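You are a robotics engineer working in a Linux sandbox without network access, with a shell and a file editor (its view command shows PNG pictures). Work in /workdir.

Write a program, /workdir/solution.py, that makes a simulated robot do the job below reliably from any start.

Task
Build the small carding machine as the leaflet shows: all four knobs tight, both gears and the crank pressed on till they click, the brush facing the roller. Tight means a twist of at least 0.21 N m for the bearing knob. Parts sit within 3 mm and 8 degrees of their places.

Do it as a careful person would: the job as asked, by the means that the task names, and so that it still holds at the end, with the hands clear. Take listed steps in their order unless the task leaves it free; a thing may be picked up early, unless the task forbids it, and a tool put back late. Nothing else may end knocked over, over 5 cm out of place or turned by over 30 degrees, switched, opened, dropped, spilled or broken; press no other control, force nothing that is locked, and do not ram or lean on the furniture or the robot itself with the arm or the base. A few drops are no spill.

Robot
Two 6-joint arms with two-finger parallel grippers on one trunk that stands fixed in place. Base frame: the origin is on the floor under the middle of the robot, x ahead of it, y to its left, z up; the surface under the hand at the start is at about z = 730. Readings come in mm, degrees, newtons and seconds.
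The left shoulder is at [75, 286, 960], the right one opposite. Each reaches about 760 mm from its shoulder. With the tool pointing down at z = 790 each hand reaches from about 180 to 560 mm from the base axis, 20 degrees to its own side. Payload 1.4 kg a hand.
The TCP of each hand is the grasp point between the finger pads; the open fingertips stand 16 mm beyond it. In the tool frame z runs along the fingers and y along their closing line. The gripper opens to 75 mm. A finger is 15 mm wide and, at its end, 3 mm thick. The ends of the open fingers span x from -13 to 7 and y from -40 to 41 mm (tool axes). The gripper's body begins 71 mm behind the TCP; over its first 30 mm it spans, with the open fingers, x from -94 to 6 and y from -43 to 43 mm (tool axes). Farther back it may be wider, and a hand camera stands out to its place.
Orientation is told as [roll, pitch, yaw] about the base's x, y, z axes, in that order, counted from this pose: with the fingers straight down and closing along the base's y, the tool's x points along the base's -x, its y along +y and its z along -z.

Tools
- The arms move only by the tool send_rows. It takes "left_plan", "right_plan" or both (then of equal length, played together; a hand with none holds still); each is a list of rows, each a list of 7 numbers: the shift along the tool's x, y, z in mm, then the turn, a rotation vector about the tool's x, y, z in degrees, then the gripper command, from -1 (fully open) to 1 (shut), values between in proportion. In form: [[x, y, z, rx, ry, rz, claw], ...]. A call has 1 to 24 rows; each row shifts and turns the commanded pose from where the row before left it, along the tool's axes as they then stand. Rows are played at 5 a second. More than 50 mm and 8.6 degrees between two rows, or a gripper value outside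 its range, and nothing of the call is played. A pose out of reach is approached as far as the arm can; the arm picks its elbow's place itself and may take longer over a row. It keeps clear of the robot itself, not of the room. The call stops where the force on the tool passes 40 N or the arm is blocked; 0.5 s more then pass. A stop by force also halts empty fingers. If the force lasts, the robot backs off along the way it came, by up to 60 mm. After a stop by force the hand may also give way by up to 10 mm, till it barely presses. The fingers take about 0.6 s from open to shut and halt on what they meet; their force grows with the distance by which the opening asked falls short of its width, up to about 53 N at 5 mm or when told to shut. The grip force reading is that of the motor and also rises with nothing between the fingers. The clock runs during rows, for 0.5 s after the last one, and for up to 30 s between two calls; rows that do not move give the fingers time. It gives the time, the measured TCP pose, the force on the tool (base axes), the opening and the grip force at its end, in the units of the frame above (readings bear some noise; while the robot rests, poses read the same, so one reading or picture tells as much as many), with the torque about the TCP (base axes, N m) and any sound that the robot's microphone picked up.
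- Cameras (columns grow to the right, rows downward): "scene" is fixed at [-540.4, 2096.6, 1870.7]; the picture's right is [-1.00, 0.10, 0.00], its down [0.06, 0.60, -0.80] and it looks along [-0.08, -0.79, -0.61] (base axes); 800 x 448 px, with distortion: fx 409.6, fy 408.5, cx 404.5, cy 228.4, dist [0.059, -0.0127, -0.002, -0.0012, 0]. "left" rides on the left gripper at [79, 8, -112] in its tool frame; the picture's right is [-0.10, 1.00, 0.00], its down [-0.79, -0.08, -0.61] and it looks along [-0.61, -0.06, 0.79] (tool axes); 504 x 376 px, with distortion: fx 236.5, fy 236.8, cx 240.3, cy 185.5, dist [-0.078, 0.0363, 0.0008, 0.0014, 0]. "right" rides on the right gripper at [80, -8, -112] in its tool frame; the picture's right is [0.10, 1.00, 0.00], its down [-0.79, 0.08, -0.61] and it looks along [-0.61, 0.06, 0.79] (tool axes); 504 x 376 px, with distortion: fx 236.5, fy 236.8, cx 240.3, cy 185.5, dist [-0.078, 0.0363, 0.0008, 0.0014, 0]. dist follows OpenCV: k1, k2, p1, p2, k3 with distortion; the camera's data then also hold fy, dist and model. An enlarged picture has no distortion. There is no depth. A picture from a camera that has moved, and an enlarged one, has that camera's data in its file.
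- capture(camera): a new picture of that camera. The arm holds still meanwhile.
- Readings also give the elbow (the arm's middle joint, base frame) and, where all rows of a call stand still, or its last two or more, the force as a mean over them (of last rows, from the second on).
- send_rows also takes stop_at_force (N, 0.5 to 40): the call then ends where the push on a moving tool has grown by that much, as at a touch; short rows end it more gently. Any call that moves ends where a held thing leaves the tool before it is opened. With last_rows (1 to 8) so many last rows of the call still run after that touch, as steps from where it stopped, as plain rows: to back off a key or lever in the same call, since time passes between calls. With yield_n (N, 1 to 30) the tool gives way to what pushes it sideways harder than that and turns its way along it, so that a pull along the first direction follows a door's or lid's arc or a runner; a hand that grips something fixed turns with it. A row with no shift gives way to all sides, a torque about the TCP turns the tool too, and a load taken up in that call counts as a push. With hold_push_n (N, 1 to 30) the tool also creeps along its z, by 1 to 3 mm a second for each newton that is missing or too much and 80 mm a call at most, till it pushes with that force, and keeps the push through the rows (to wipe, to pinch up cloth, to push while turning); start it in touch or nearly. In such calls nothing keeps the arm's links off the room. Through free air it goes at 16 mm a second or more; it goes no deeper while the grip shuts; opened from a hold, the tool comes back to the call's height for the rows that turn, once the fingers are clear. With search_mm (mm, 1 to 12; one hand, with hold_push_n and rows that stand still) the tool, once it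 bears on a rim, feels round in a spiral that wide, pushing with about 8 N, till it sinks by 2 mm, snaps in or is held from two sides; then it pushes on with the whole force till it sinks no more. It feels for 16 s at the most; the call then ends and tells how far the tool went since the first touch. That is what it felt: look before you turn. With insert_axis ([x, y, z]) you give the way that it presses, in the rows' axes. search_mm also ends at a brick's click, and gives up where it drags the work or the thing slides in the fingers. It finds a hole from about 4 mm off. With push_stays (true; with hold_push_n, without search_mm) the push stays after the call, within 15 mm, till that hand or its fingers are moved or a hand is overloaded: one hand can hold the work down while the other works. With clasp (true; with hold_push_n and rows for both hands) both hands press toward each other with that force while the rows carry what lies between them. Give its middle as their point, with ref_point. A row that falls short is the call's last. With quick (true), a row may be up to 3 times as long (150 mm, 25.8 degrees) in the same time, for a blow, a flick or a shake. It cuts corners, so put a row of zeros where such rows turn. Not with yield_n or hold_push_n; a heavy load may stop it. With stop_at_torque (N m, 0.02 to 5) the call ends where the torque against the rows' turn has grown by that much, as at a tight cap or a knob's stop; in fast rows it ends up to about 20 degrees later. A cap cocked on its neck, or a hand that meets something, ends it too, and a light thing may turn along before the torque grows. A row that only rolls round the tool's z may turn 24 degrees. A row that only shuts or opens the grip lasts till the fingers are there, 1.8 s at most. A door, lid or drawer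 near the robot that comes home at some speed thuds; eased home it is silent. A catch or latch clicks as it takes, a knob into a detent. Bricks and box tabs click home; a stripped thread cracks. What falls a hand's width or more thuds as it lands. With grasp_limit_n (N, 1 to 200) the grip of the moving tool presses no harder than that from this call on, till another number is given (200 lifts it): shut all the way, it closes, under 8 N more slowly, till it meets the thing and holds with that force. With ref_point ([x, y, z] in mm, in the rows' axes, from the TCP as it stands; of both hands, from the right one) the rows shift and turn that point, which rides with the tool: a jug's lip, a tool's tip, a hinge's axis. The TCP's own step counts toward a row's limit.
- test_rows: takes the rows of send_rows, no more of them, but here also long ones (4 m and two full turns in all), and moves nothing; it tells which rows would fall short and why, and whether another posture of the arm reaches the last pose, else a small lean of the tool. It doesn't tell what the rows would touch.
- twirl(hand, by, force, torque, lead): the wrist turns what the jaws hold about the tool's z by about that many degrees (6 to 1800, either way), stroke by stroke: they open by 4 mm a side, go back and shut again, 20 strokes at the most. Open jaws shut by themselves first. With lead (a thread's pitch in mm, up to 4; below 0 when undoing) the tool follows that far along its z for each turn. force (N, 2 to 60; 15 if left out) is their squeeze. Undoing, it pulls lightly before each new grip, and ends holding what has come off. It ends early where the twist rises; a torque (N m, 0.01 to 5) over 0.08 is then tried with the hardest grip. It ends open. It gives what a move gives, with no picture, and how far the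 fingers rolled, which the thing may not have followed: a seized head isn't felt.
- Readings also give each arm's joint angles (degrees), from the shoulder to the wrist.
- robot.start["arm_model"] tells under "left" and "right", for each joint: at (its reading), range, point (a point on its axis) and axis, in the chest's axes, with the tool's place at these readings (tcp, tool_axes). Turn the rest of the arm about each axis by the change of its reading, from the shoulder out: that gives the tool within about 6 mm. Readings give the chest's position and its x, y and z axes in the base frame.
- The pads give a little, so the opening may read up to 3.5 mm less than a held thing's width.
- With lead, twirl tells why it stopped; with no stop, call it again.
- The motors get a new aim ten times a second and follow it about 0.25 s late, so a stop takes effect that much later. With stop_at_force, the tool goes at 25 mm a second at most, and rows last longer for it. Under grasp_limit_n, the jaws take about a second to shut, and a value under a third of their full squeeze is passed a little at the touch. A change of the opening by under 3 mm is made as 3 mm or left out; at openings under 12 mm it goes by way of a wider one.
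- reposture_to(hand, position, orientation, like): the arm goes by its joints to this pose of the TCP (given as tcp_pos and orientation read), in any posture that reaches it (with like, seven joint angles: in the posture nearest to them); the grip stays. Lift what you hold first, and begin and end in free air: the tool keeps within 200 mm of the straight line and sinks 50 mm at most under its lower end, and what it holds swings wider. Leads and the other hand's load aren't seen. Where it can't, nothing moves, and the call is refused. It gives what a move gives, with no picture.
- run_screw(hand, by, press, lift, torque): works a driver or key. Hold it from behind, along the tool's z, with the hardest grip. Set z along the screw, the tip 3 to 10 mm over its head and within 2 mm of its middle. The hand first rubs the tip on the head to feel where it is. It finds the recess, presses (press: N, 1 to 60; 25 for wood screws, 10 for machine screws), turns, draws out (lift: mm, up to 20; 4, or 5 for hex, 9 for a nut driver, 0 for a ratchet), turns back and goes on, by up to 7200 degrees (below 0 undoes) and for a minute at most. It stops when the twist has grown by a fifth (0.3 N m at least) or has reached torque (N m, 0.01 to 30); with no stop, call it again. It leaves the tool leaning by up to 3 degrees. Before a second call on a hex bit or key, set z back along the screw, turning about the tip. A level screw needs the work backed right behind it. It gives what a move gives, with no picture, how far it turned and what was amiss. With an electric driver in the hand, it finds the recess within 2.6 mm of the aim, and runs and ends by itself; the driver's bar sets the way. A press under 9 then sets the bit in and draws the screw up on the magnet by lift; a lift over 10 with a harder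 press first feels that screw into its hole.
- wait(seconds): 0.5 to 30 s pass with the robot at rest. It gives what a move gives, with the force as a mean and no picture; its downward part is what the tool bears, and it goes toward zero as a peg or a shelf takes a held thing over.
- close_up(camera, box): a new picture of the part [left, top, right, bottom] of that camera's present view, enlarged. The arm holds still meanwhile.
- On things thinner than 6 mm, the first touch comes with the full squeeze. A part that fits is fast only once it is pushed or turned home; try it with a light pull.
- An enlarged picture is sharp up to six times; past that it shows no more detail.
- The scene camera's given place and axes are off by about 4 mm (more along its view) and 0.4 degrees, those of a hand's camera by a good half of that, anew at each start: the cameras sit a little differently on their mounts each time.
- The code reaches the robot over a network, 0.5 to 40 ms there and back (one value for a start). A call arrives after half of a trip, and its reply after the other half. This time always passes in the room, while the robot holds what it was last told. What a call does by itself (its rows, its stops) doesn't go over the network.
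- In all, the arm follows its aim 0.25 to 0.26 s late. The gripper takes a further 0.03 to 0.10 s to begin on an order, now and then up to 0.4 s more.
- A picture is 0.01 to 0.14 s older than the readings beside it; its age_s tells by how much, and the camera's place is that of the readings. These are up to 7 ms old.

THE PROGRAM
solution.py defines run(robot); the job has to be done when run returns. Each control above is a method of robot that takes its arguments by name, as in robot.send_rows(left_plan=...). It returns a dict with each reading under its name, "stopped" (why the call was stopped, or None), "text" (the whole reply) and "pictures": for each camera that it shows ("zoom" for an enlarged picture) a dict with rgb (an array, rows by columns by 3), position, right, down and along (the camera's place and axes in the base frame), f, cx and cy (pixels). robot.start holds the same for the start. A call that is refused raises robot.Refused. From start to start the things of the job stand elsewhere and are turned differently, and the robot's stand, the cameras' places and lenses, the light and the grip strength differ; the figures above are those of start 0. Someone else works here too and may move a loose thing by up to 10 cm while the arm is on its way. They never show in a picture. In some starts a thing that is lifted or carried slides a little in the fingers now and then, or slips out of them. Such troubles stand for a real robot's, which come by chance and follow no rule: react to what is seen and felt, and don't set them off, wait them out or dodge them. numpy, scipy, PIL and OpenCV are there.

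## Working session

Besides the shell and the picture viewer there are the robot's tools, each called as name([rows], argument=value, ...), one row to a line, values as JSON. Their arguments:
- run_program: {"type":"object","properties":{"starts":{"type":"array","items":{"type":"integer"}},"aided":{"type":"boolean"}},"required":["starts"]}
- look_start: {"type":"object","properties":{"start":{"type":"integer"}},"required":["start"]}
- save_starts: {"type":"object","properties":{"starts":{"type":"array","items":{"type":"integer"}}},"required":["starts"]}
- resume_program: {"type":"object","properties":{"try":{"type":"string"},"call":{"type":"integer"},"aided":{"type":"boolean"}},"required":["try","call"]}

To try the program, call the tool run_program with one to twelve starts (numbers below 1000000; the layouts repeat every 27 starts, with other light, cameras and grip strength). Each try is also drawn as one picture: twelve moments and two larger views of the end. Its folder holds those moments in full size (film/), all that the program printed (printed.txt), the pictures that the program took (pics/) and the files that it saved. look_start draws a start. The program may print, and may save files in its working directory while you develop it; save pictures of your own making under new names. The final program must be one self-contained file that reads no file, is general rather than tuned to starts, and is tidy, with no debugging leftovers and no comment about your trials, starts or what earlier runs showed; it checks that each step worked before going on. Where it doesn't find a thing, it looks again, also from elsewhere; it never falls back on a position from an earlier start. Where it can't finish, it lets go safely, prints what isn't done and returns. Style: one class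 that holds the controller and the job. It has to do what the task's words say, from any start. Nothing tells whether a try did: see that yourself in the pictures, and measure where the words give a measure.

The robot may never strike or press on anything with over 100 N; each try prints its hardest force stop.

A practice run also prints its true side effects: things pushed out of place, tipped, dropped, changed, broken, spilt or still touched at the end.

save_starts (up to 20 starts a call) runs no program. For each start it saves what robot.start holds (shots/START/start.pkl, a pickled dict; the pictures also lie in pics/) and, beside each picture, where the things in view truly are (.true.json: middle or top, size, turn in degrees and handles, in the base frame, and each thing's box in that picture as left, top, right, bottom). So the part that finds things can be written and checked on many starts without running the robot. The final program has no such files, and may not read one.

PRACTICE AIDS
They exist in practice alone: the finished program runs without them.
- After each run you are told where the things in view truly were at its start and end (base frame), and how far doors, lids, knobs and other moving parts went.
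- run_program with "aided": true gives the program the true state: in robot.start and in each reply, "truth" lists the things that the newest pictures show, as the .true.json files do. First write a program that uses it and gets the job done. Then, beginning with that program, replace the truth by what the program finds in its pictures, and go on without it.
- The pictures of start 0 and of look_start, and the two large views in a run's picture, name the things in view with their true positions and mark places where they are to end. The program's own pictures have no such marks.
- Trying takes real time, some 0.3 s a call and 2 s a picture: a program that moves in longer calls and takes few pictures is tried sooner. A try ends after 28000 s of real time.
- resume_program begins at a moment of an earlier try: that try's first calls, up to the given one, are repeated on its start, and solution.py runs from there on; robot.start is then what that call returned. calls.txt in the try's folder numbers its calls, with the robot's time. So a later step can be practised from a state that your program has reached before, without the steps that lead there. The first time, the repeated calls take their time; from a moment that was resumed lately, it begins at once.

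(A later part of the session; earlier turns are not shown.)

View /workdir/pics/ends_182.png

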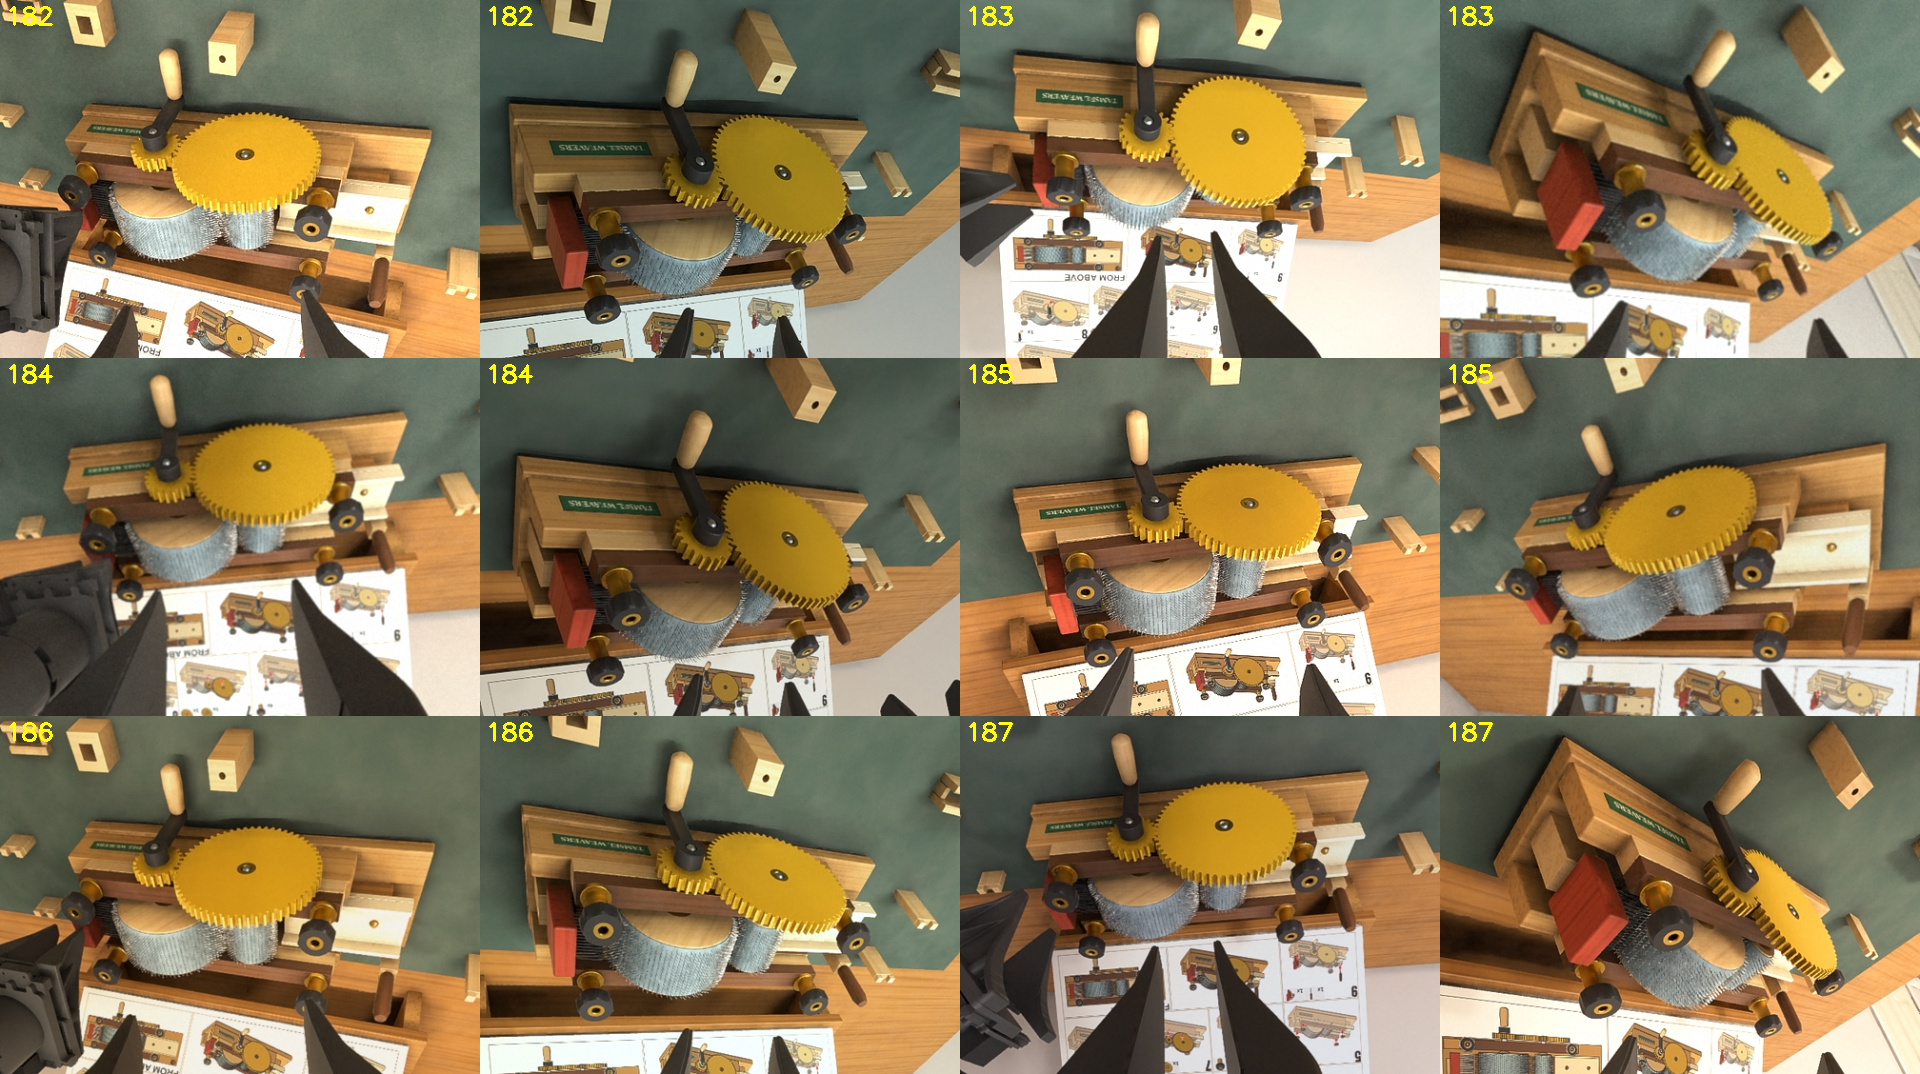

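View /workdir/pics/ends_188.png

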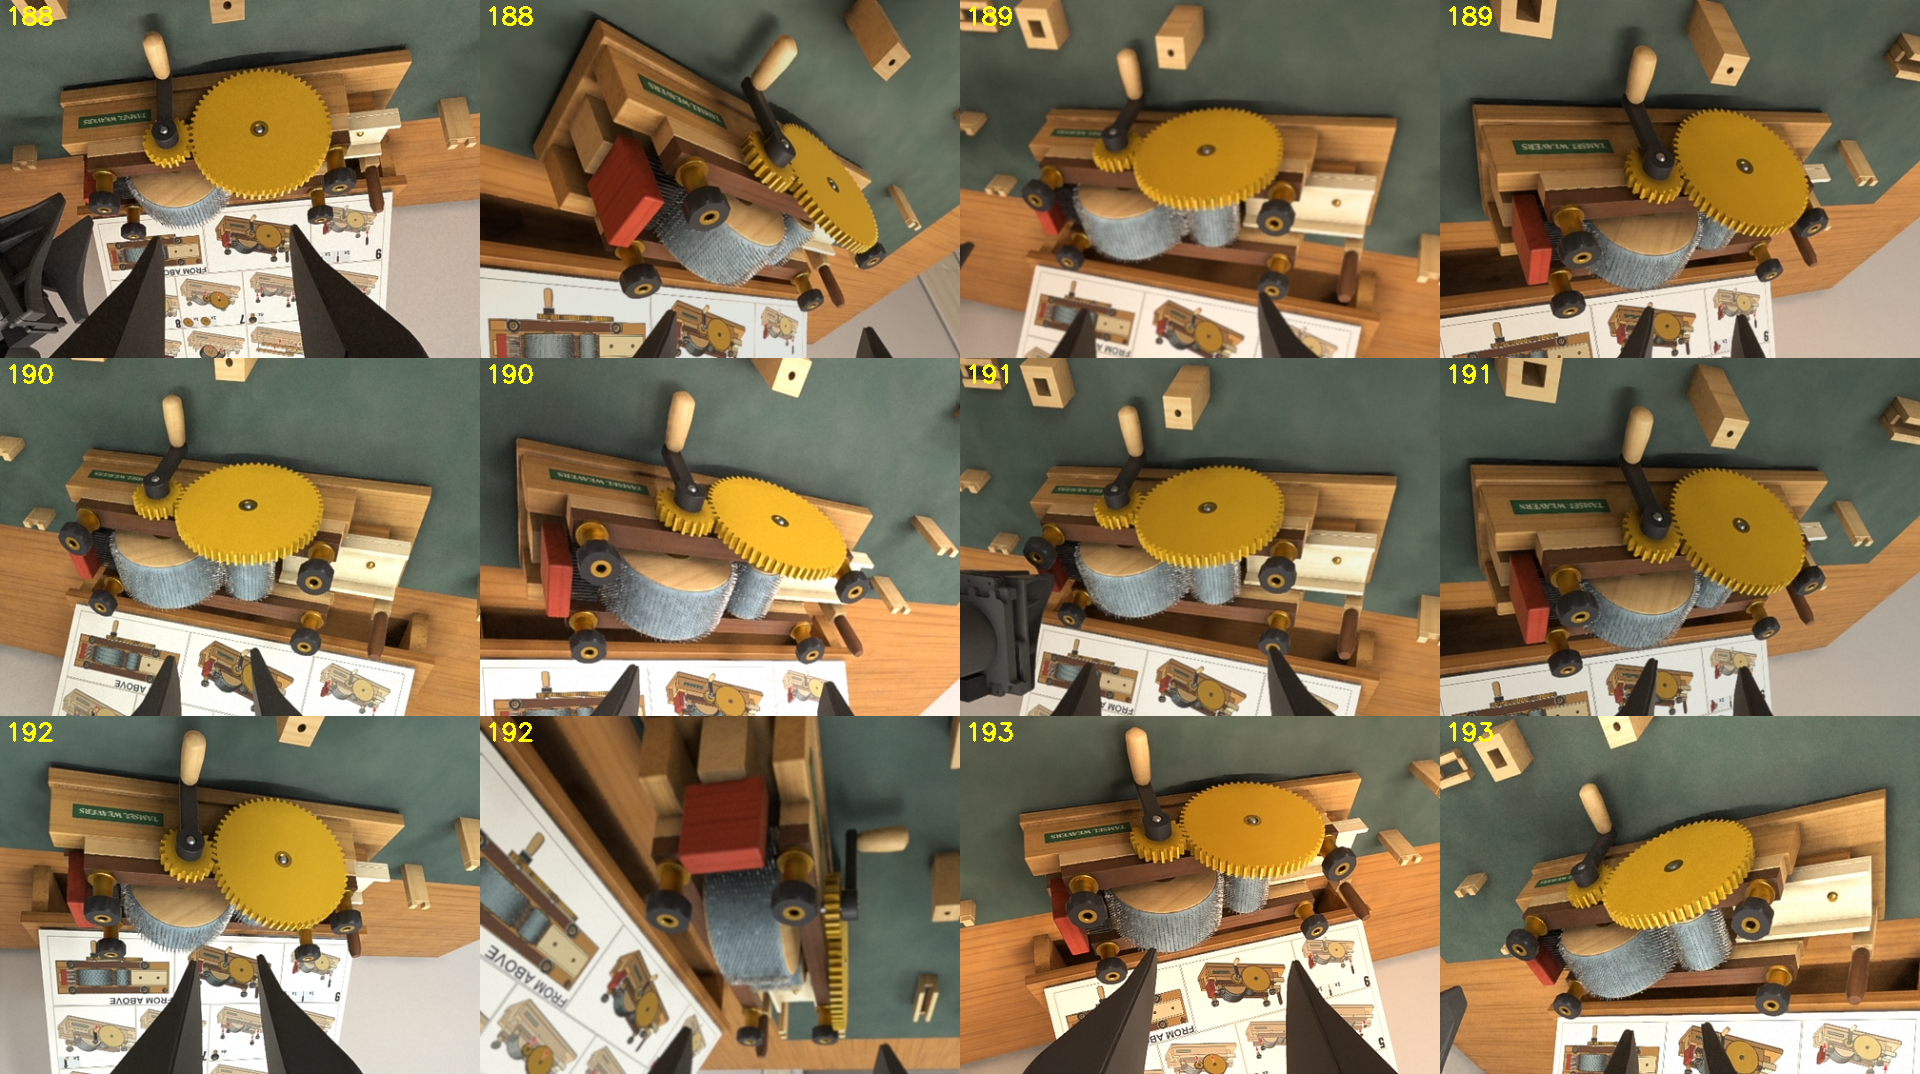

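run_program(starts=[207,196,197,198,199,200,201,202,203,204,205,206])

```text
start 207: the program ran to its end; ended at 2684 s after 1811 calls; force stops 0; side effects: none; picture: runs/073_start207/film.png
truly, at the start (base frame, mm): feed chute middle [527.0, 253.0, 749.0], turned 17.0 degrees; bearing block middle [595.0, 478.0, 747.0], turned 0.0 degrees; bearing cap middle [595.0, -238.0, 746.0], turned 0.0 degrees; brass washer middle [460.0, 30.0, 749.0], turned -90.0 degrees; brass washer middle [460.0, -20.0, 749.0], turned -90.0 degrees; bearing block middle [547.0, 535.0, 747.0], turned 179.0 degrees; bearing cap middle [551.0, -333.0, 744.0], turned 12.0 degrees; brass washer middle [460.0, -70.0, 749.0], turned -90.0 degrees; brass washer middle [460.0, -120.0, 749.0], turned -90.0 degrees; large carding roller middle [667.0, 377.0, 798.0], turned -90.0 degrees; small carding roller middle [674.0, -143.0, 768.0], turned -90.0 degrees; packer brush middle [486.0, 77.0, 758.0], turned -31.0 degrees; batt pick middle [535.0, 125.0, 793.0], turned -90.0 degrees; bearing knob middle [562.0, 45.0, 752.0], turned 61.0 degrees; bearing knob middle [448.0, 372.0, 755.0], turned -30.0 degrees; bearing knob middle [413.0, 218.0, 746.0], turned 19.0 degrees
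truly, at the end (base frame, mm): feed chute middle [636.0, 236.0, 797.0], turned -86.0 degrees; bearing block middle [603.0, 112.0, 813.0], turned -86.0 degrees; bearing cap middle [603.0, 112.0, 828.0], turned 94.0 degrees; brass washer middle [596.0, 220.0, 837.0], turned 154.0 degrees; brass washer middle [612.0, 5.0, 837.0], turned -47.0 degrees; bearing block middle [684.0, 118.0, 813.0], turned 94.0 degrees; bearing cap middle [684.0, 118.0, 828.0], turned 94.0 degrees; brass washer middle [691.0, 10.0, 837.0], turned -66.0 degrees; brass washer middle [675.0, 225.0, 837.0], turned -106.0 degrees; large carding roller middle [635.0, 74.0, 821.0], turned -86.0 degrees; small carding roller middle [635.0, 155.0, 821.0], turned 94.0 degrees; packer brush middle [653.0, -3.0, 813.0], turned -86.0 degrees; batt pick middle [674.0, 290.0, 815.0], turned -70.0 degrees; bearing knob middle [612.0, 4.0, 855.0], turned 63.0 degrees; bearing knob middle [676.0, 225.0, 855.0], turned -114.0 degrees; bearing knob middle [596.0, 220.0, 855.0], turned 40.0 degrees
large roller: the left hand is held back
large roller: the large roller is stuck
The carding machine is built.

start 196: the program ran to its end; ended at 1880 s after 1266 calls; force stops 0; side effects: none; picture: runs/073_start196/film.png
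truly, at the start (base frame, mm): feed chute middle [263.0, 272.0, 749.0], turned -86.0 degrees; bearing block middle [395.0, 378.0, 747.0], turned 0.0 degrees; bearing cap middle [342.0, -312.0, 746.0], turned 171.0 degrees; brass washer middle [260.0, -70.0, 749.0], turned -90.0 degrees; brass washer middle [260.0, -120.0, 749.0], turned -90.0 degrees; bearing block middle [382.0, 471.0, 744.0], turned 175.0 degrees; bearing cap middle [395.0, -386.0, 746.0], turned 0.0 degrees; brass washer middle [260.0, -170.0, 749.0], turned -90.0 degrees; brass washer middle [260.0, -220.0, 749.0], turned -90.0 degrees; large carding roller middle [467.0, 278.0, 798.0], turned -90.0 degrees; small carding roller middle [474.0, -242.0, 768.0], turned -90.0 degrees; packer brush middle [399.0, -26.0, 758.0], turned 174.0 degrees; batt pick middle [335.0, 25.0, 793.0], turned -90.0 degrees; bearing knob middle [388.0, 121.0, 755.0], turned 13.0 degrees; bearing knob middle [380.0, -129.0, 755.0], turned -19.0 degrees; bearing knob middle [322.0, -73.0, 755.0], turned -32.0 degrees
truly, at the end (base frame, mm): feed chute middle [486.0, 127.0, 797.0], turned -90.0 degrees; bearing block middle [446.0, 5.0, 813.0], turned -90.0 degrees; bearing cap middle [446.0, 5.0, 828.0], turned -90.0 degrees; brass washer middle [446.0, 113.0, 837.0], turned -92.0 degrees; brass washer middle [526.0, 112.0, 837.0], turned -91.0 degrees; bearing block middle [526.0, 5.0, 813.0], turned 90.0 degrees; bearing cap middle [526.0, 5.0, 828.0], turned 90.0 degrees; brass washer middle [526.0, -102.0, 837.0], turned -111.0 degrees; brass washer middle [447.0, -103.0, 837.0], turned 150.0 degrees; large carding roller middle [474.0, -35.0, 821.0], turned -90.0 degrees; small carding roller middle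 [480.0, 46.0, 821.0], turned -89.0 degrees; packer brush middle [486.0, -113.0, 813.0], turned -90.0 degrees; batt pick middle [527.0, 177.0, 815.0], turned -60.0 degrees; bearing knob middle [526.0, 113.0, 855.0], turned -31.0 degrees; bearing knob middle [526.0, -103.0, 855.0], turned -2.0 degrees; bearing knob middle [446.0, 113.0, 855.0], turned -29.0 degrees
large gear: there is no clear way for the right arm
The carding machine is built.

start 197: the program ran to its end; ended at 2621 s after 1733 calls; force stops 0; side effects: none; picture: runs/073_start197/film.png
truly, at the start (base frame, mm): feed chute middle [485.0, 75.0, 749.0], turned -90.0 degrees; bearing block middle [545.0, 328.0, 747.0], turned 0.0 degrees; bearing cap middle [545.0, -388.0, 746.0], turned 0.0 degrees; brass washer middle [410.0, -120.0, 749.0], turned -90.0 degrees; brass washer middle [410.0, -170.0, 749.0], turned -90.0 degrees; bearing block middle [625.0, 401.0, 747.0], turned -160.0 degrees; bearing cap middle [545.0, -436.0, 746.0], turned 0.0 degrees; brass washer middle [410.0, -220.0, 749.0], turned -90.0 degrees; brass washer middle [410.0, -270.0, 749.0], turned -90.0 degrees; large carding roller middle [617.0, 228.0, 798.0], turned -90.0 degrees; small carding roller middle [624.0, -292.0, 768.0], turned -90.0 degrees; packer brush middle [543.0, -114.0, 758.0], turned 14.0 degrees; batt pick middle [485.0, -25.0, 793.0], turned -90.0 degrees; bearing knob middle [513.0, 273.0, 755.0], turned 83.0 degrees; bearing knob middle [428.0, 244.0, 755.0], turned -142.0 degrees; bearing knob middle [379.0, 171.0, 755.0], turned 145.0 degrees
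truly, at the end (base frame, mm): feed chute middle [598.0, 87.0, 797.0], turned -86.0 degrees; bearing block middle [647.0, -32.0, 813.0], turned -86.0 degrees; bearing cap middle [567.0, -38.0, 828.0], turned 94.0 degrees; brass washer middle [559.0, 70.0, 837.0], turned -89.0 degrees; brass washer middle [640.0, 75.0, 837.0], turned -148.0 degrees; bearing block middle [567.0, -38.0, 813.0], turned 94.0 degrees; bearing cap middle [647.0, -32.0, 828.0], turned 94.0 degrees; brass washer middle [576.0, -145.0, 837.0], turned 64.0 degrees; brass washer middle [655.0, -140.0, 837.0], turned -66.0 degrees; large carding roller middle [598.0, -76.0, 821.0], turned -86.0 degrees; small carding roller middle [598.0, 5.0, 821.0], turned 94.0 degrees; packer brush middle [616.0, -154.0, 813.0], turned -85.0 degrees; batt pick middle [637.0, 139.0, 815.0], turned -54.0 degrees; bearing knob middle [576.0, -146.0, 855.0], turned 62.0 degrees; bearing knob middle [559.0, 69.0, 855.0], turned -34.0 degrees; bearing knob middle [655.0, -140.0, 855.0], turned 91.0 degrees
near block: stopped in row 2 (left hand): the held thing left the tool
far cap: stopped in row 9 (right hand): the held thing left the tool
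near left knob: stopped in row 7 (left hand): the held thing left the tool
The carding machine is built.

start 198: the program ran to its end; ended at 1980 s after 1272 calls; force stops 0; side effects: none; picture: runs/073_start198/film.png
truly, at the start (base frame, mm): feed chute middle [335.0, 125.0, 749.0], turned -90.0 degrees; bearing block middle [395.0, 378.0, 747.0], turned 0.0 degrees; bearing cap middle [395.0, -338.0, 746.0], turned 0.0 degrees; brass washer middle [260.0, -70.0, 749.0], turned -90.0 degrees; brass washer middle [260.0, -120.0, 749.0], turned -90.0 degrees; bearing block middle [394.0, 467.0, 746.0], turned 22.0 degrees; bearing cap middle [459.0, -379.0, 746.0], turned -175.0 degrees; brass washer middle [260.0, -170.0, 749.0], turned -90.0 degrees; brass washer middle [260.0, -220.0, 749.0], turned -90.0 degrees; large carding roller middle [467.0, 278.0, 798.0], turned -90.0 degrees; small carding roller middle [474.0, -242.0, 768.0], turned -90.0 degrees; packer brush middle [367.0, -139.0, 756.0], turned 16.0 degrees; batt pick middle [335.0, 25.0, 793.0], turned -90.0 degrees; bearing knob middle [242.0, 234.0, 755.0], turned -116.0 degrees; bearing knob middle [233.0, 182.0, 755.0], turned 117.0 degrees; bearing knob middle [370.0, -25.0, 755.0], turned -81.0 degrees
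truly, at the end (base frame, mm): feed chute middle [486.0, 128.0, 797.0], turned -90.0 degrees; bearing block middle [446.0, 5.0, 813.0], turned -90.0 degrees; bearing cap middle [447.0, 5.0, 828.0], turned 90.0 degrees; brass washer middle [525.0, 113.0, 837.0], turned -91.0 degrees; brass washer middle [447.0, 114.0, 837.0], turned -105.0 degrees; bearing block middle [526.0, 5.0, 813.0], turned -90.0 degrees; bearing cap middle [526.0, 5.0, 828.0], turned -90.0 degrees; brass washer middle [446.0, -103.0, 837.0], turned -56.0 degrees; brass washer middle [526.0, -103.0, 837.0], turned -69.0 degrees; large carding roller middle [474.0, -36.0, 821.0], turned -90.0 degrees; small carding roller middle [480.0, 45.0, 821.0], turned -90.0 degrees; packer brush middle [486.0, -113.0, 813.0], turned -90.0 degrees; batt pick middle [528.0, 177.0, 815.0], turned -60.0 degrees; bearing knob middle [446.0, 113.0, 855.0], turned -74.0 degrees; bearing knob middle [446.0, -103.0, 855.0], turned 34.0 degrees; bearing knob middle [526.0, -103.0, 855.0], turned -100.0 degrees
far right washer: the right hand is held back
The carding machine is built.

start 199: the program ran to its end; ended at 37 s after 16 calls; force stops 0; side effects: none; picture: runs/073_start199/film.png
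truly, at the start (base frame, mm): feed chute middle [294.0, 83.0, 749.0], turned -137.0 degrees; bearing block middle [395.0, 328.0, 747.0], turned 0.0 degrees; bearing cap middle [395.0, -388.0, 746.0], turned 0.0 degrees; brass washer middle [260.0, -120.0, 749.0], turned -90.0 degrees; brass washer middle [260.0, -170.0, 749.0], turned -90.0 degrees; bearing block middle [463.0, 397.0, 747.0], turned -167.0 degrees; bearing cap middle [401.0, -478.0, 745.0], turned -166.0 degrees; brass washer middle [260.0, -220.0, 749.0], turned -90.0 degrees; brass washer middle [260.0, -270.0, 749.0], turned -90.0 degrees; large carding roller middle [467.0, 227.0, 798.0], turned -90.0 degrees; small carding roller middle [474.0, -293.0, 768.0], turned -90.0 degrees; packer brush middle [390.0, -102.0, 758.0], turned -2.0 degrees; batt pick middle [335.0, -25.0, 793.0], turned -90.0 degrees; bearing knob middle [215.0, 200.0, 746.0], turned 84.0 degrees; bearing knob middle [265.0, 191.0, 755.0], turned 81.0 degrees; bearing knob middle [400.0, -154.0, 755.0], turned 178.0 degrees
truly, at the end (base frame, mm): feed chute middle [294.0, 83.0, 749.0], turned -137.0 degrees; bearing block middle [395.0, 328.0, 747.0], turned 0.0 degrees; bearing cap middle [395.0, -388.0, 746.0], turned 0.0 degrees; brass washer middle [260.0, -120.0, 749.0], turned -90.0 degrees; brass washer middle [260.0, -170.0, 749.0], turned -90.0 degrees; bearing block middle [463.0, 397.0, 747.0], turned -167.0 degrees; bearing cap middle [401.0, -478.0, 745.0], turned -166.0 degrees; brass washer middle [260.0, -220.0, 749.0], turned -90.0 degrees; brass washer middle [260.0, -270.0, 749.0], turned -90.0 degrees; large carding roller middle [467.0, 227.0, 798.0], turned -90.0 degrees; small carding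 roller middle [474.0, -293.0, 768.0], turned -90.0 degrees; packer brush middle [390.0, -102.0, 758.0], turned -2.0 degrees; batt pick middle [335.0, -25.0, 793.0], turned -90.0 degrees; bearing knob middle [215.0, 200.0, 746.0], turned 84.0 degrees; bearing knob middle [265.0, 191.0, 755.0], turned 81.0 degrees; bearing knob middle [400.0, -154.0, 755.0], turned 178.0 degrees
Stopped: the board is not to be seen.
Not done: feed chute, far block, near block, large roller, small roller, far cap, near cap, far left washer, near left washer, far right washer, near right washer, far left knob, far right knob, near left knob, near right knob, large gear, small gear, crank, pick, brush

start 200: the program ran to its end; ended at 1459 s after 915 calls; force stops 0; side effects: none; picture: runs/073_start200/film.png
truly, at the start (base frame, mm): feed chute middle [335.0, 75.0, 749.0], turned -90.0 degrees; bearing block middle [395.0, 328.0, 747.0], turned 0.0 degrees; bearing cap middle [395.0, -388.0, 746.0], turned 0.0 degrees; brass washer middle [260.0, -120.0, 749.0], turned -90.0 degrees; brass washer middle [260.0, -170.0, 749.0], turned -90.0 degrees; bearing block middle [395.0, 376.0, 747.0], turned 0.0 degrees; bearing cap middle [418.0, -428.0, 746.0], turned -4.0 degrees; brass washer middle [260.0, -220.0, 749.0], turned -90.0 degrees; brass washer middle [260.0, -270.0, 749.0], turned -90.0 degrees; large carding roller middle [467.0, 227.0, 798.0], turned -90.0 degrees; small carding roller middle [474.0, -293.0, 768.0], turned -90.0 degrees; packer brush middle [336.0, -145.0, 773.0], turned 89.0 degrees; batt pick middle [335.0, -25.0, 793.0], turned -90.0 degrees; bearing knob middle [217.0, 115.0, 746.0], turned -77.0 degrees; bearing knob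 middle [265.0, 251.0, 755.0], turned -97.0 degrees; bearing knob middle [364.0, 188.0, 755.0], turned 150.0 degrees
truly, at the end (base frame, mm): feed chute middle [486.0, 78.0, 797.0], turned -90.0 degrees; bearing block middle [445.0, -45.0, 813.0], turned -90.0 degrees; bearing cap middle [446.0, -45.0, 828.0], turned 90.0 degrees; brass washer middle [526.0, 62.0, 837.0], turned -90.0 degrees; brass washer middle [446.0, 62.0, 837.0], turned -115.0 degrees; bearing block middle [526.0, -45.0, 813.0], turned -90.0 degrees; bearing cap middle [526.0, -45.0, 828.0], turned 90.0 degrees; brass washer middle [526.0, -153.0, 837.0], turned -148.0 degrees; brass washer middle [446.0, -154.0, 837.0], turned 124.0 degrees; large carding roller middle [473.0, -85.0, 821.0], turned -90.0 degrees; small carding roller middle [479.0, -5.0, 821.0], turned -90.0 degrees; packer brush middle [336.0, -146.0, 773.0], turned 90.0 degrees; batt pick middle [335.0, -25.0, 793.0], turned -75.0 degrees; bearing knob middle [525.0, -154.0, 855.0], turned -150.0 degrees; bearing knob middle [525.0, 62.0, 855.0], turned -65.0 degrees; bearing knob middle [445.0, 63.0, 855.0], turned 166.0 degrees
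near right knob: the grip on the knob missed
near right knob: the knob is out of reach
near right knob: the knob is out of reach
near right knob: the knob is out of reach
near right knob: the knob is out of reach
near right knob: the knob is out of reach
near right knob: the knob is out of reach
near right knob: the knob is out of reach
Stopped: the near right knob could not be fitted.
Not done: near right knob, large gear, small gear, crank, pick, brush

start 201: the program ran to its end; ended at 2429 s after 1672 calls; force stops 0; side effects: none; picture: runs/073_start201/film.png
truly, at the start (base frame, mm): feed chute middle [303.0, 212.0, 749.0], turned -44.0 degrees; bearing block middle [445.0, 478.0, 747.0], turned 0.0 degrees; bearing cap middle [445.0, -238.0, 746.0], turned 0.0 degrees; brass washer middle [310.0, 30.0, 749.0], turned -90.0 degrees; brass washer middle [310.0, -20.0, 749.0], turned -90.0 degrees; bearing block middle [445.0, 526.0, 747.0], turned 0.0 degrees; bearing cap middle [489.0, -337.0, 744.0], turned -28.0 degrees; brass washer middle [310.0, -70.0, 749.0], turned -90.0 degrees; brass washer middle [310.0, -120.0, 749.0], turned -90.0 degrees; large carding roller middle [517.0, 377.0, 798.0], turned -90.0 degrees; small carding roller middle [524.0, -143.0, 768.0], turned -90.0 degrees; packer brush middle [389.0, 66.0, 763.0], turned 140.0 degrees; batt pick middle [385.0, 125.0, 793.0], turned -90.0 degrees; bearing knob middle [280.0, 427.0, 755.0], turned -65.0 degrees; bearing knob middle [333.0, 440.0, 755.0], turned 15.0 degrees; bearing knob middle [449.0, 277.0, 755.0], turned -39.0 degrees
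truly, at the end (base frame, mm): feed chute middle [509.0, 229.0, 797.0], turned 96.0 degrees; bearing block middle [481.0, 103.0, 813.0], turned -84.0 degrees; bearing cap middle [481.0, 103.0, 828.0], turned 96.0 degrees; brass washer middle [551.0, 218.0, 837.0], turned -96.0 degrees; brass washer middle [470.0, 211.0, 837.0], turned -125.0 degrees; bearing block middle [562.0, 110.0, 813.0], turned -84.0 degrees; bearing cap middle [561.0, 111.0, 828.0], turned 96.0 degrees; brass washer middle [572.0, 4.0, 837.0], turned -99.0 degrees; brass washer middle [492.0, -4.0, 837.0], turned -104.0 degrees; large carding roller middle [513.0, 65.0, 821.0], turned -85.0 degrees; small carding roller middle [512.0, 147.0, 821.0], turned 95.0 degrees; packer brush middle [534.0, -11.0, 813.0], turned -84.0 degrees; batt pick middle [546.0, 283.0, 815.0], turned -99.0 degrees; bearing knob middle [471.0, 210.0, 855.0], turned 162.0 degrees; bearing knob middle [572.0, 4.0, 855.0], turned 5.0 degrees; bearing knob middle [550.0, 218.0, 855.0], turned -98.0 degrees
far block: the block does not go in
far block: the block does not go in
far block: the grip on the block missed
crank: stopped in row 24 (right hand): the arm was blocked
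The carding machine is built.

start 202: the program ran to its end; ended at 2080 s after 1402 calls; force stops 0; side effects: none; picture: runs/073_start202/film.png
truly, at the start (base frame, mm): feed chute middle [435.0, 175.0, 749.0], turned -90.0 degrees; bearing block middle [495.0, 428.0, 747.0], turned 0.0 degrees; bearing cap middle [534.0, -262.0, 746.0], turned 5.0 degrees; brass washer middle [360.0, -20.0, 749.0], turned -90.0 degrees; brass washer middle [360.0, -70.0, 749.0], turned -90.0 degrees; bearing block middle [495.0, 476.0, 747.0], turned 0.0 degrees; bearing cap middle [544.0, -347.0, 746.0], turned 1.0 degrees; brass washer middle [360.0, -120.0, 749.0], turned -90.0 degrees; brass washer middle [360.0, -170.0, 749.0], turned -90.0 degrees; large carding roller middle [567.0, 327.0, 798.0], turned -90.0 degrees; small carding roller middle [574.0, -193.0, 768.0], turned -90.0 degrees; packer brush middle [449.0, 6.0, 763.0], turned 126.0 degrees; batt pick middle [435.0, 75.0, 793.0], turned -90.0 degrees; bearing knob middle [498.0, -93.0, 755.0], turned 91.0 degrees; bearing knob middle [379.0, 296.0, 755.0], turned -139.0 degrees; bearing knob middle [474.0, -163.0, 755.0], turned 177.0 degrees
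truly, at the end (base frame, mm): feed chute middle [557.0, 188.0, 797.0], turned -90.0 degrees; bearing block middle [517.0, 66.0, 813.0], turned -90.0 degrees; bearing cap middle [597.0, 66.0, 828.0], turned 90.0 degrees; brass washer middle [597.0, 173.0, 837.0], turned 152.0 degrees; brass washer middle [517.0, 174.0, 837.0], turned -50.0 degrees; bearing block middle [598.0, 65.0, 813.0], turned -90.0 degrees; bearing cap middle [517.0, 66.0, 828.0], turned 90.0 degrees; brass washer middle [518.0, -42.0, 837.0], turned -88.0 degrees; brass washer middle [598.0, -43.0, 837.0], turned 12.0 degrees; large carding roller middle [545.0, 25.0, 821.0], turned -90.0 degrees; small carding roller middle [551.0, 106.0, 821.0], turned 90.0 degrees; packer brush middle [558.0, -53.0, 813.0], turned -89.0 degrees; batt pick middle [598.0, 238.0, 815.0], turned -63.0 degrees; bearing knob middle [598.0, -42.0, 855.0], turned 144.0 degrees; bearing knob middle [517.0, 173.0, 855.0], turned 32.0 degrees; bearing knob middle [518.0, -43.0, 855.0], turned -148.0 degrees
The carding machine is built.

start 203: the program ran to its end; ended at 5202 s after 2707 calls; force stops 0; side effects: none; picture: runs/073_start203/film.png
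truly, at the start (base frame, mm): feed chute middle [352.0, 242.0, 749.0], turned 149.0 degrees; bearing block middle [445.0, 478.0, 747.0], turned 0.0 degrees; bearing cap middle [554.0, -221.0, 746.0], turned -3.0 degrees; brass washer middle [310.0, 30.0, 749.0], turned -90.0 degrees; brass washer middle [310.0, -20.0, 749.0], turned -90.0 degrees; bearing block middle [499.0, 570.0, 746.0], turned 158.0 degrees; bearing cap middle [371.0, -292.0, 746.0], turned -3.0 degrees; brass washer middle [310.0, -70.0, 749.0], turned -90.0 degrees; brass washer middle [310.0, -120.0, 749.0], turned -90.0 degrees; large carding roller middle [517.0, 377.0, 798.0], turned -90.0 degrees; small carding roller middle [524.0, -143.0, 768.0], turned -90.0 degrees; packer brush middle [437.0, -17.0, 766.0], turned 88.0 degrees; batt pick middle [385.0, 125.0, 793.0], turned -90.0 degrees; bearing knob middle [305.0, 424.0, 755.0], turned 24.0 degrees; bearing knob middle [362.0, 66.0, 755.0], turned 104.0 degrees; bearing knob middle [453.0, 36.0, 755.0], turned 5.0 degrees
truly, at the end (base frame, mm): feed chute middle [504.0, 228.0, 797.0], turned 96.0 degrees; bearing block middle [477.0, 102.0, 813.0], turned -84.0 degrees; bearing cap middle [477.0, 102.0, 828.0], turned 96.0 degrees; brass washer middle [546.0, 218.0, 837.0], turned -63.0 degrees; brass washer middle [466.0, 209.0, 837.0], turned 136.0 degrees; bearing block middle [558.0, 111.0, 813.0], turned 97.0 degrees; bearing cap middle [558.0, 111.0, 828.0], turned 96.0 degrees; brass washer middle [569.0, 4.0, 837.0], turned -104.0 degrees; brass washer middle [490.0, -5.0, 837.0], turned -104.0 degrees; large carding roller middle [508.0, 65.0, 821.0], turned -84.0 degrees; small carding roller middle [506.0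, 146.0, 821.0], turned 96.0 degrees; packer brush middle [422.0, -260.0, 777.0], turned -33.0 degrees; batt pick middle [385.0, 125.0, 793.0], turned -90.0 degrees; bearing knob middle [466.0, 209.0, 855.0], turned -77.0 degrees; bearing knob middle [545.0, 218.0, 855.0], turned 85.0 degrees; bearing knob middle [570.0, 4.0, 855.0], turned -44.0 degrees
feed chute: the chute is not where it was
large gear: stopped in row 8 (left hand): the held thing left the tool
large gear: the large gear is out of reach
large gear: the large gear is out of reach
large gear: the large gear is out of reach
large gear: the large gear is out of reach
large gear: the large gear is out of reach
large gear: the large gear is out of reach
large gear: the large gear is out of reach
Stopped: the large gear could not be fitted.
Not done: large gear, small gear, crank, pick, brush

start 204: the program ran to its end; ended at 2089 s after 1413 calls; force stops 0; side effects: none; picture: runs/073_start204/film.png
truly, at the start (base frame, mm): feed chute middle [385.0, 75.0, 749.0], turned -90.0 degrees; bearing block middle [445.0, 328.0, 747.0], turned 0.0 degrees; bearing cap middle [445.0, -388.0, 746.0], turned 0.0 degrees; brass washer middle [310.0, -120.0, 749.0], turned -90.0 degrees; brass washer middle [310.0, -170.0, 749.0], turned -90.0 degrees; bearing block middle [445.0, 376.0, 747.0], turned 0.0 degrees; bearing cap middle [480.0, -490.0, 739.0], turned 2.0 degrees; brass washer middle [310.0, -220.0, 749.0], turned -90.0 degrees; brass washer middle [310.0, -270.0, 749.0], turned -90.0 degrees; large carding roller middle [517.0, 227.0, 798.0], turned -90.0 degrees; small carding roller middle [524.0, -293.0, 768.0], turned -90.0 degrees; packer brush middle [337.0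, -40.0, 756.0], turned 178.0 degrees; batt pick middle [385.0, -25.0, 793.0], turned -90.0 degrees; bearing knob middle [304.0, 150.0, 755.0], turned -156.0 degrees; bearing knob middle [276.0, 243.0, 755.0], turned -128.0 degrees; bearing knob middle [445.0, -169.0, 755.0], turned 157.0 degrees
truly, at the end (base frame, mm): feed chute middle [507.0, 80.0, 797.0], turned -83.0 degrees; bearing block middle [480.0, -47.0, 813.0], turned -84.0 degrees; bearing cap middle [481.0, -47.0, 828.0], turned 96.0 degrees; brass washer middle [549.0, 70.0, 837.0], turned -98.0 degrees; brass washer middle [469.0, 61.0, 837.0], turned -96.0 degrees; bearing block middle [561.0, -38.0, 813.0], turned -84.0 degrees; bearing cap middle [561.0, -38.0, 828.0], turned 96.0 degrees; brass washer middle [493.0, -154.0, 837.0], turned 117.0 degrees; brass washer middle [572.0, -145.0, 837.0], turned 75.0 degrees; large carding roller middle [513.0, -84.0, 821.0], turned -84.0 degrees; small carding roller middle [511.0, -3.0, 821.0], turned -84.0 degrees; packer brush middle [534.0, -160.0, 813.0], turned -84.0 degrees; batt pick middle [544.0, 134.0, 815.0], turned -69.0 degrees; bearing knob middle [549.0, 70.0, 855.0], turned -115.0 degrees; bearing knob middle [469.0, 61.0, 855.0], turned -83.0 degrees; bearing knob middle [572.0, -145.0, 855.0], turned 125.0 degrees
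crank: the left arm was stopped on its way
brush: there is no clear way for the right arm
The carding machine is built.

start 205: the program ran to its end; ended at 1934 s after 1280 calls; force stops 0; side effects: none; picture: runs/073_start205/film.png
truly, at the start (base frame, mm): feed chute middle [335.0, 75.0, 749.0], turned -90.0 degrees; bearing block middle [395.0, 328.0, 747.0], turned 0.0 degrees; bearing cap middle [395.0, -388.0, 746.0], turned 0.0 degrees; brass washer middle [260.0, -120.0, 749.0], turned -90.0 degrees; brass washer middle [260.0, -170.0, 749.0], turned -90.0 degrees; bearing block middle [371.0, 424.0, 744.0], turned -171.0 degrees; bearing cap middle [395.0, -436.0, 746.0], turned 0.0 degrees; brass washer middle [260.0, -220.0, 749.0], turned -90.0 degrees; brass washer middle [260.0, -270.0, 749.0], turned -90.0 degrees; large carding roller middle [467.0, 227.0, 798.0], turned -90.0 degrees; small carding roller middle [474.0, -293.0, 768.0], turned -90.0 degrees; packer brush middle [386.0, -120.0, 758.0], turned 70.0 degrees; batt pick middle [335.0, -25.0, 793.0], turned -90.0 degrees; bearing knob middle [410.0, -70.0, 752.0], turned -17.0 degrees; bearing knob middle [247.0, 274.0, 755.0], turned -115.0 degrees; bearing knob middle [214.0, 180.0, 746.0], turned -106.0 degrees
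truly, at the end (base frame, mm): feed chute middle [486.0, 77.0, 797.0], turned -90.0 degrees; bearing block middle [445.0, -46.0, 813.0], turned -90.0 degrees; bearing cap middle [526.0, -46.0, 828.0], turned 90.0 degrees; brass washer middle [445.0, 63.0, 837.0], turned 149.0 degrees; brass washer middle [526.0, 63.0, 837.0], turned -91.0 degrees; bearing block middle [526.0, -46.0, 813.0], turned 90.0 degrees; bearing cap middle [445.0, -46.0, 828.0], turned 90.0 degrees; brass washer middle [445.0, -153.0, 837.0], turned 111.0 degrees; brass washer middle [525.0, -153.0, 837.0], turned -89.0 degrees; large carding roller middle [474.0, -86.0, 821.0], turned -91.0 degrees; small carding roller middle [480.0, -5.0, 821.0], turned -90.0 degrees; packer brush middle [486.0, -164.0, 813.0], turned -90.0 degrees; batt pick middle [528.0, 127.0, 815.0], turned -60.0 degrees; bearing knob middle [446.0, -153.0, 855.0], turned -31.0 degrees; bearing knob middle [526.0, 63.0, 855.0], turned -81.0 degrees; bearing knob middle [526.0, -153.0, 855.0], turned 123.0 degrees
far block: the block is not where it was
near right knob: the knob is out of reach
The carding machine is built.

start 206: the program ran to its end; ended at 2109 s after 1418 calls; force stops 0; side effects: none; picture: runs/073_start206/film.png
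truly, at the start (base frame, mm): feed chute middle [414.0, 220.0, 749.0], turned -52.0 degrees; bearing block middle [534.0, 583.0, 739.0], turned 176.0 degrees; bearing cap middle [494.0, -334.0, 739.0], turned 0.0 degrees; brass washer middle [310.0, 30.0, 749.0], turned -90.0 degrees; brass washer middle [310.0, -20.0, 749.0], turned -90.0 degrees; bearing block middle [445.0, 526.0, 747.0], turned 0.0 degrees; bearing cap middle [439.0, -210.0, 746.0], turned -5.0 degrees; brass washer middle [310.0, -70.0, 749.0], turned -90.0 degrees; brass washer middle [310.0, -120.0, 749.0], turned -90.0 degrees; large carding roller middle [517.0, 378.0, 798.0], turned -90.0 degrees; small carding roller middle [524.0, -142.0, 768.0], turned -90.0 degrees; packer brush middle [421.0, -43.0, 756.0], turned -53.0 degrees; batt pick middle [385.0, 125.0, 793.0], turned -90.0 degrees; bearing knob middle [306.0, 180.0, 755.0], turned 42.0 degrees; bearing knob middle [449.0, 107.0, 755.0], turned -148.0 degrees; bearing knob middle [373.0, 67.0, 755.0], turned 88.0 degrees
truly, at the end (base frame, mm): feed chute middle [504.0, 230.0, 797.0], turned -83.0 degrees; bearing block middle [477.0, 104.0, 813.0], turned 97.0 degrees; bearing cap middle [477.0, 104.0, 828.0], turned 97.0 degrees; brass washer middle [465.0, 211.0, 837.0], turned -72.0 degrees; brass washer middle [490.0, -3.0, 837.0], turned -83.0 degrees; bearing block middle [558.0, 113.0, 813.0], turned -83.0 degrees; bearing cap middle [558.0, 113.0, 828.0], turned 97.0 degrees; brass washer middle [545.0, 220.0, 837.0], turned -95.0 degrees; brass washer middle [570.0, 5.0, 837.0], turned -96.0 degrees; large carding roller middle [510.0, 67.0, 821.0], turned -84.0 degrees; small carding roller middle [507.0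, 148.0, 821.0], turned 96.0 degrees; packer brush middle [532.0, -9.0, 813.0], turned -84.0 degrees; batt pick middle [539.0, 284.0, 815.0], turned -99.0 degrees; bearing knob middle [491.0, -4.0, 855.0], turned 60.0 degrees; bearing knob middle [544.0, 220.0, 855.0], turned -140.0 degrees; bearing knob middle [570.0, 6.0, 855.0], turned 25.0 degrees
The carding machine is built.
```

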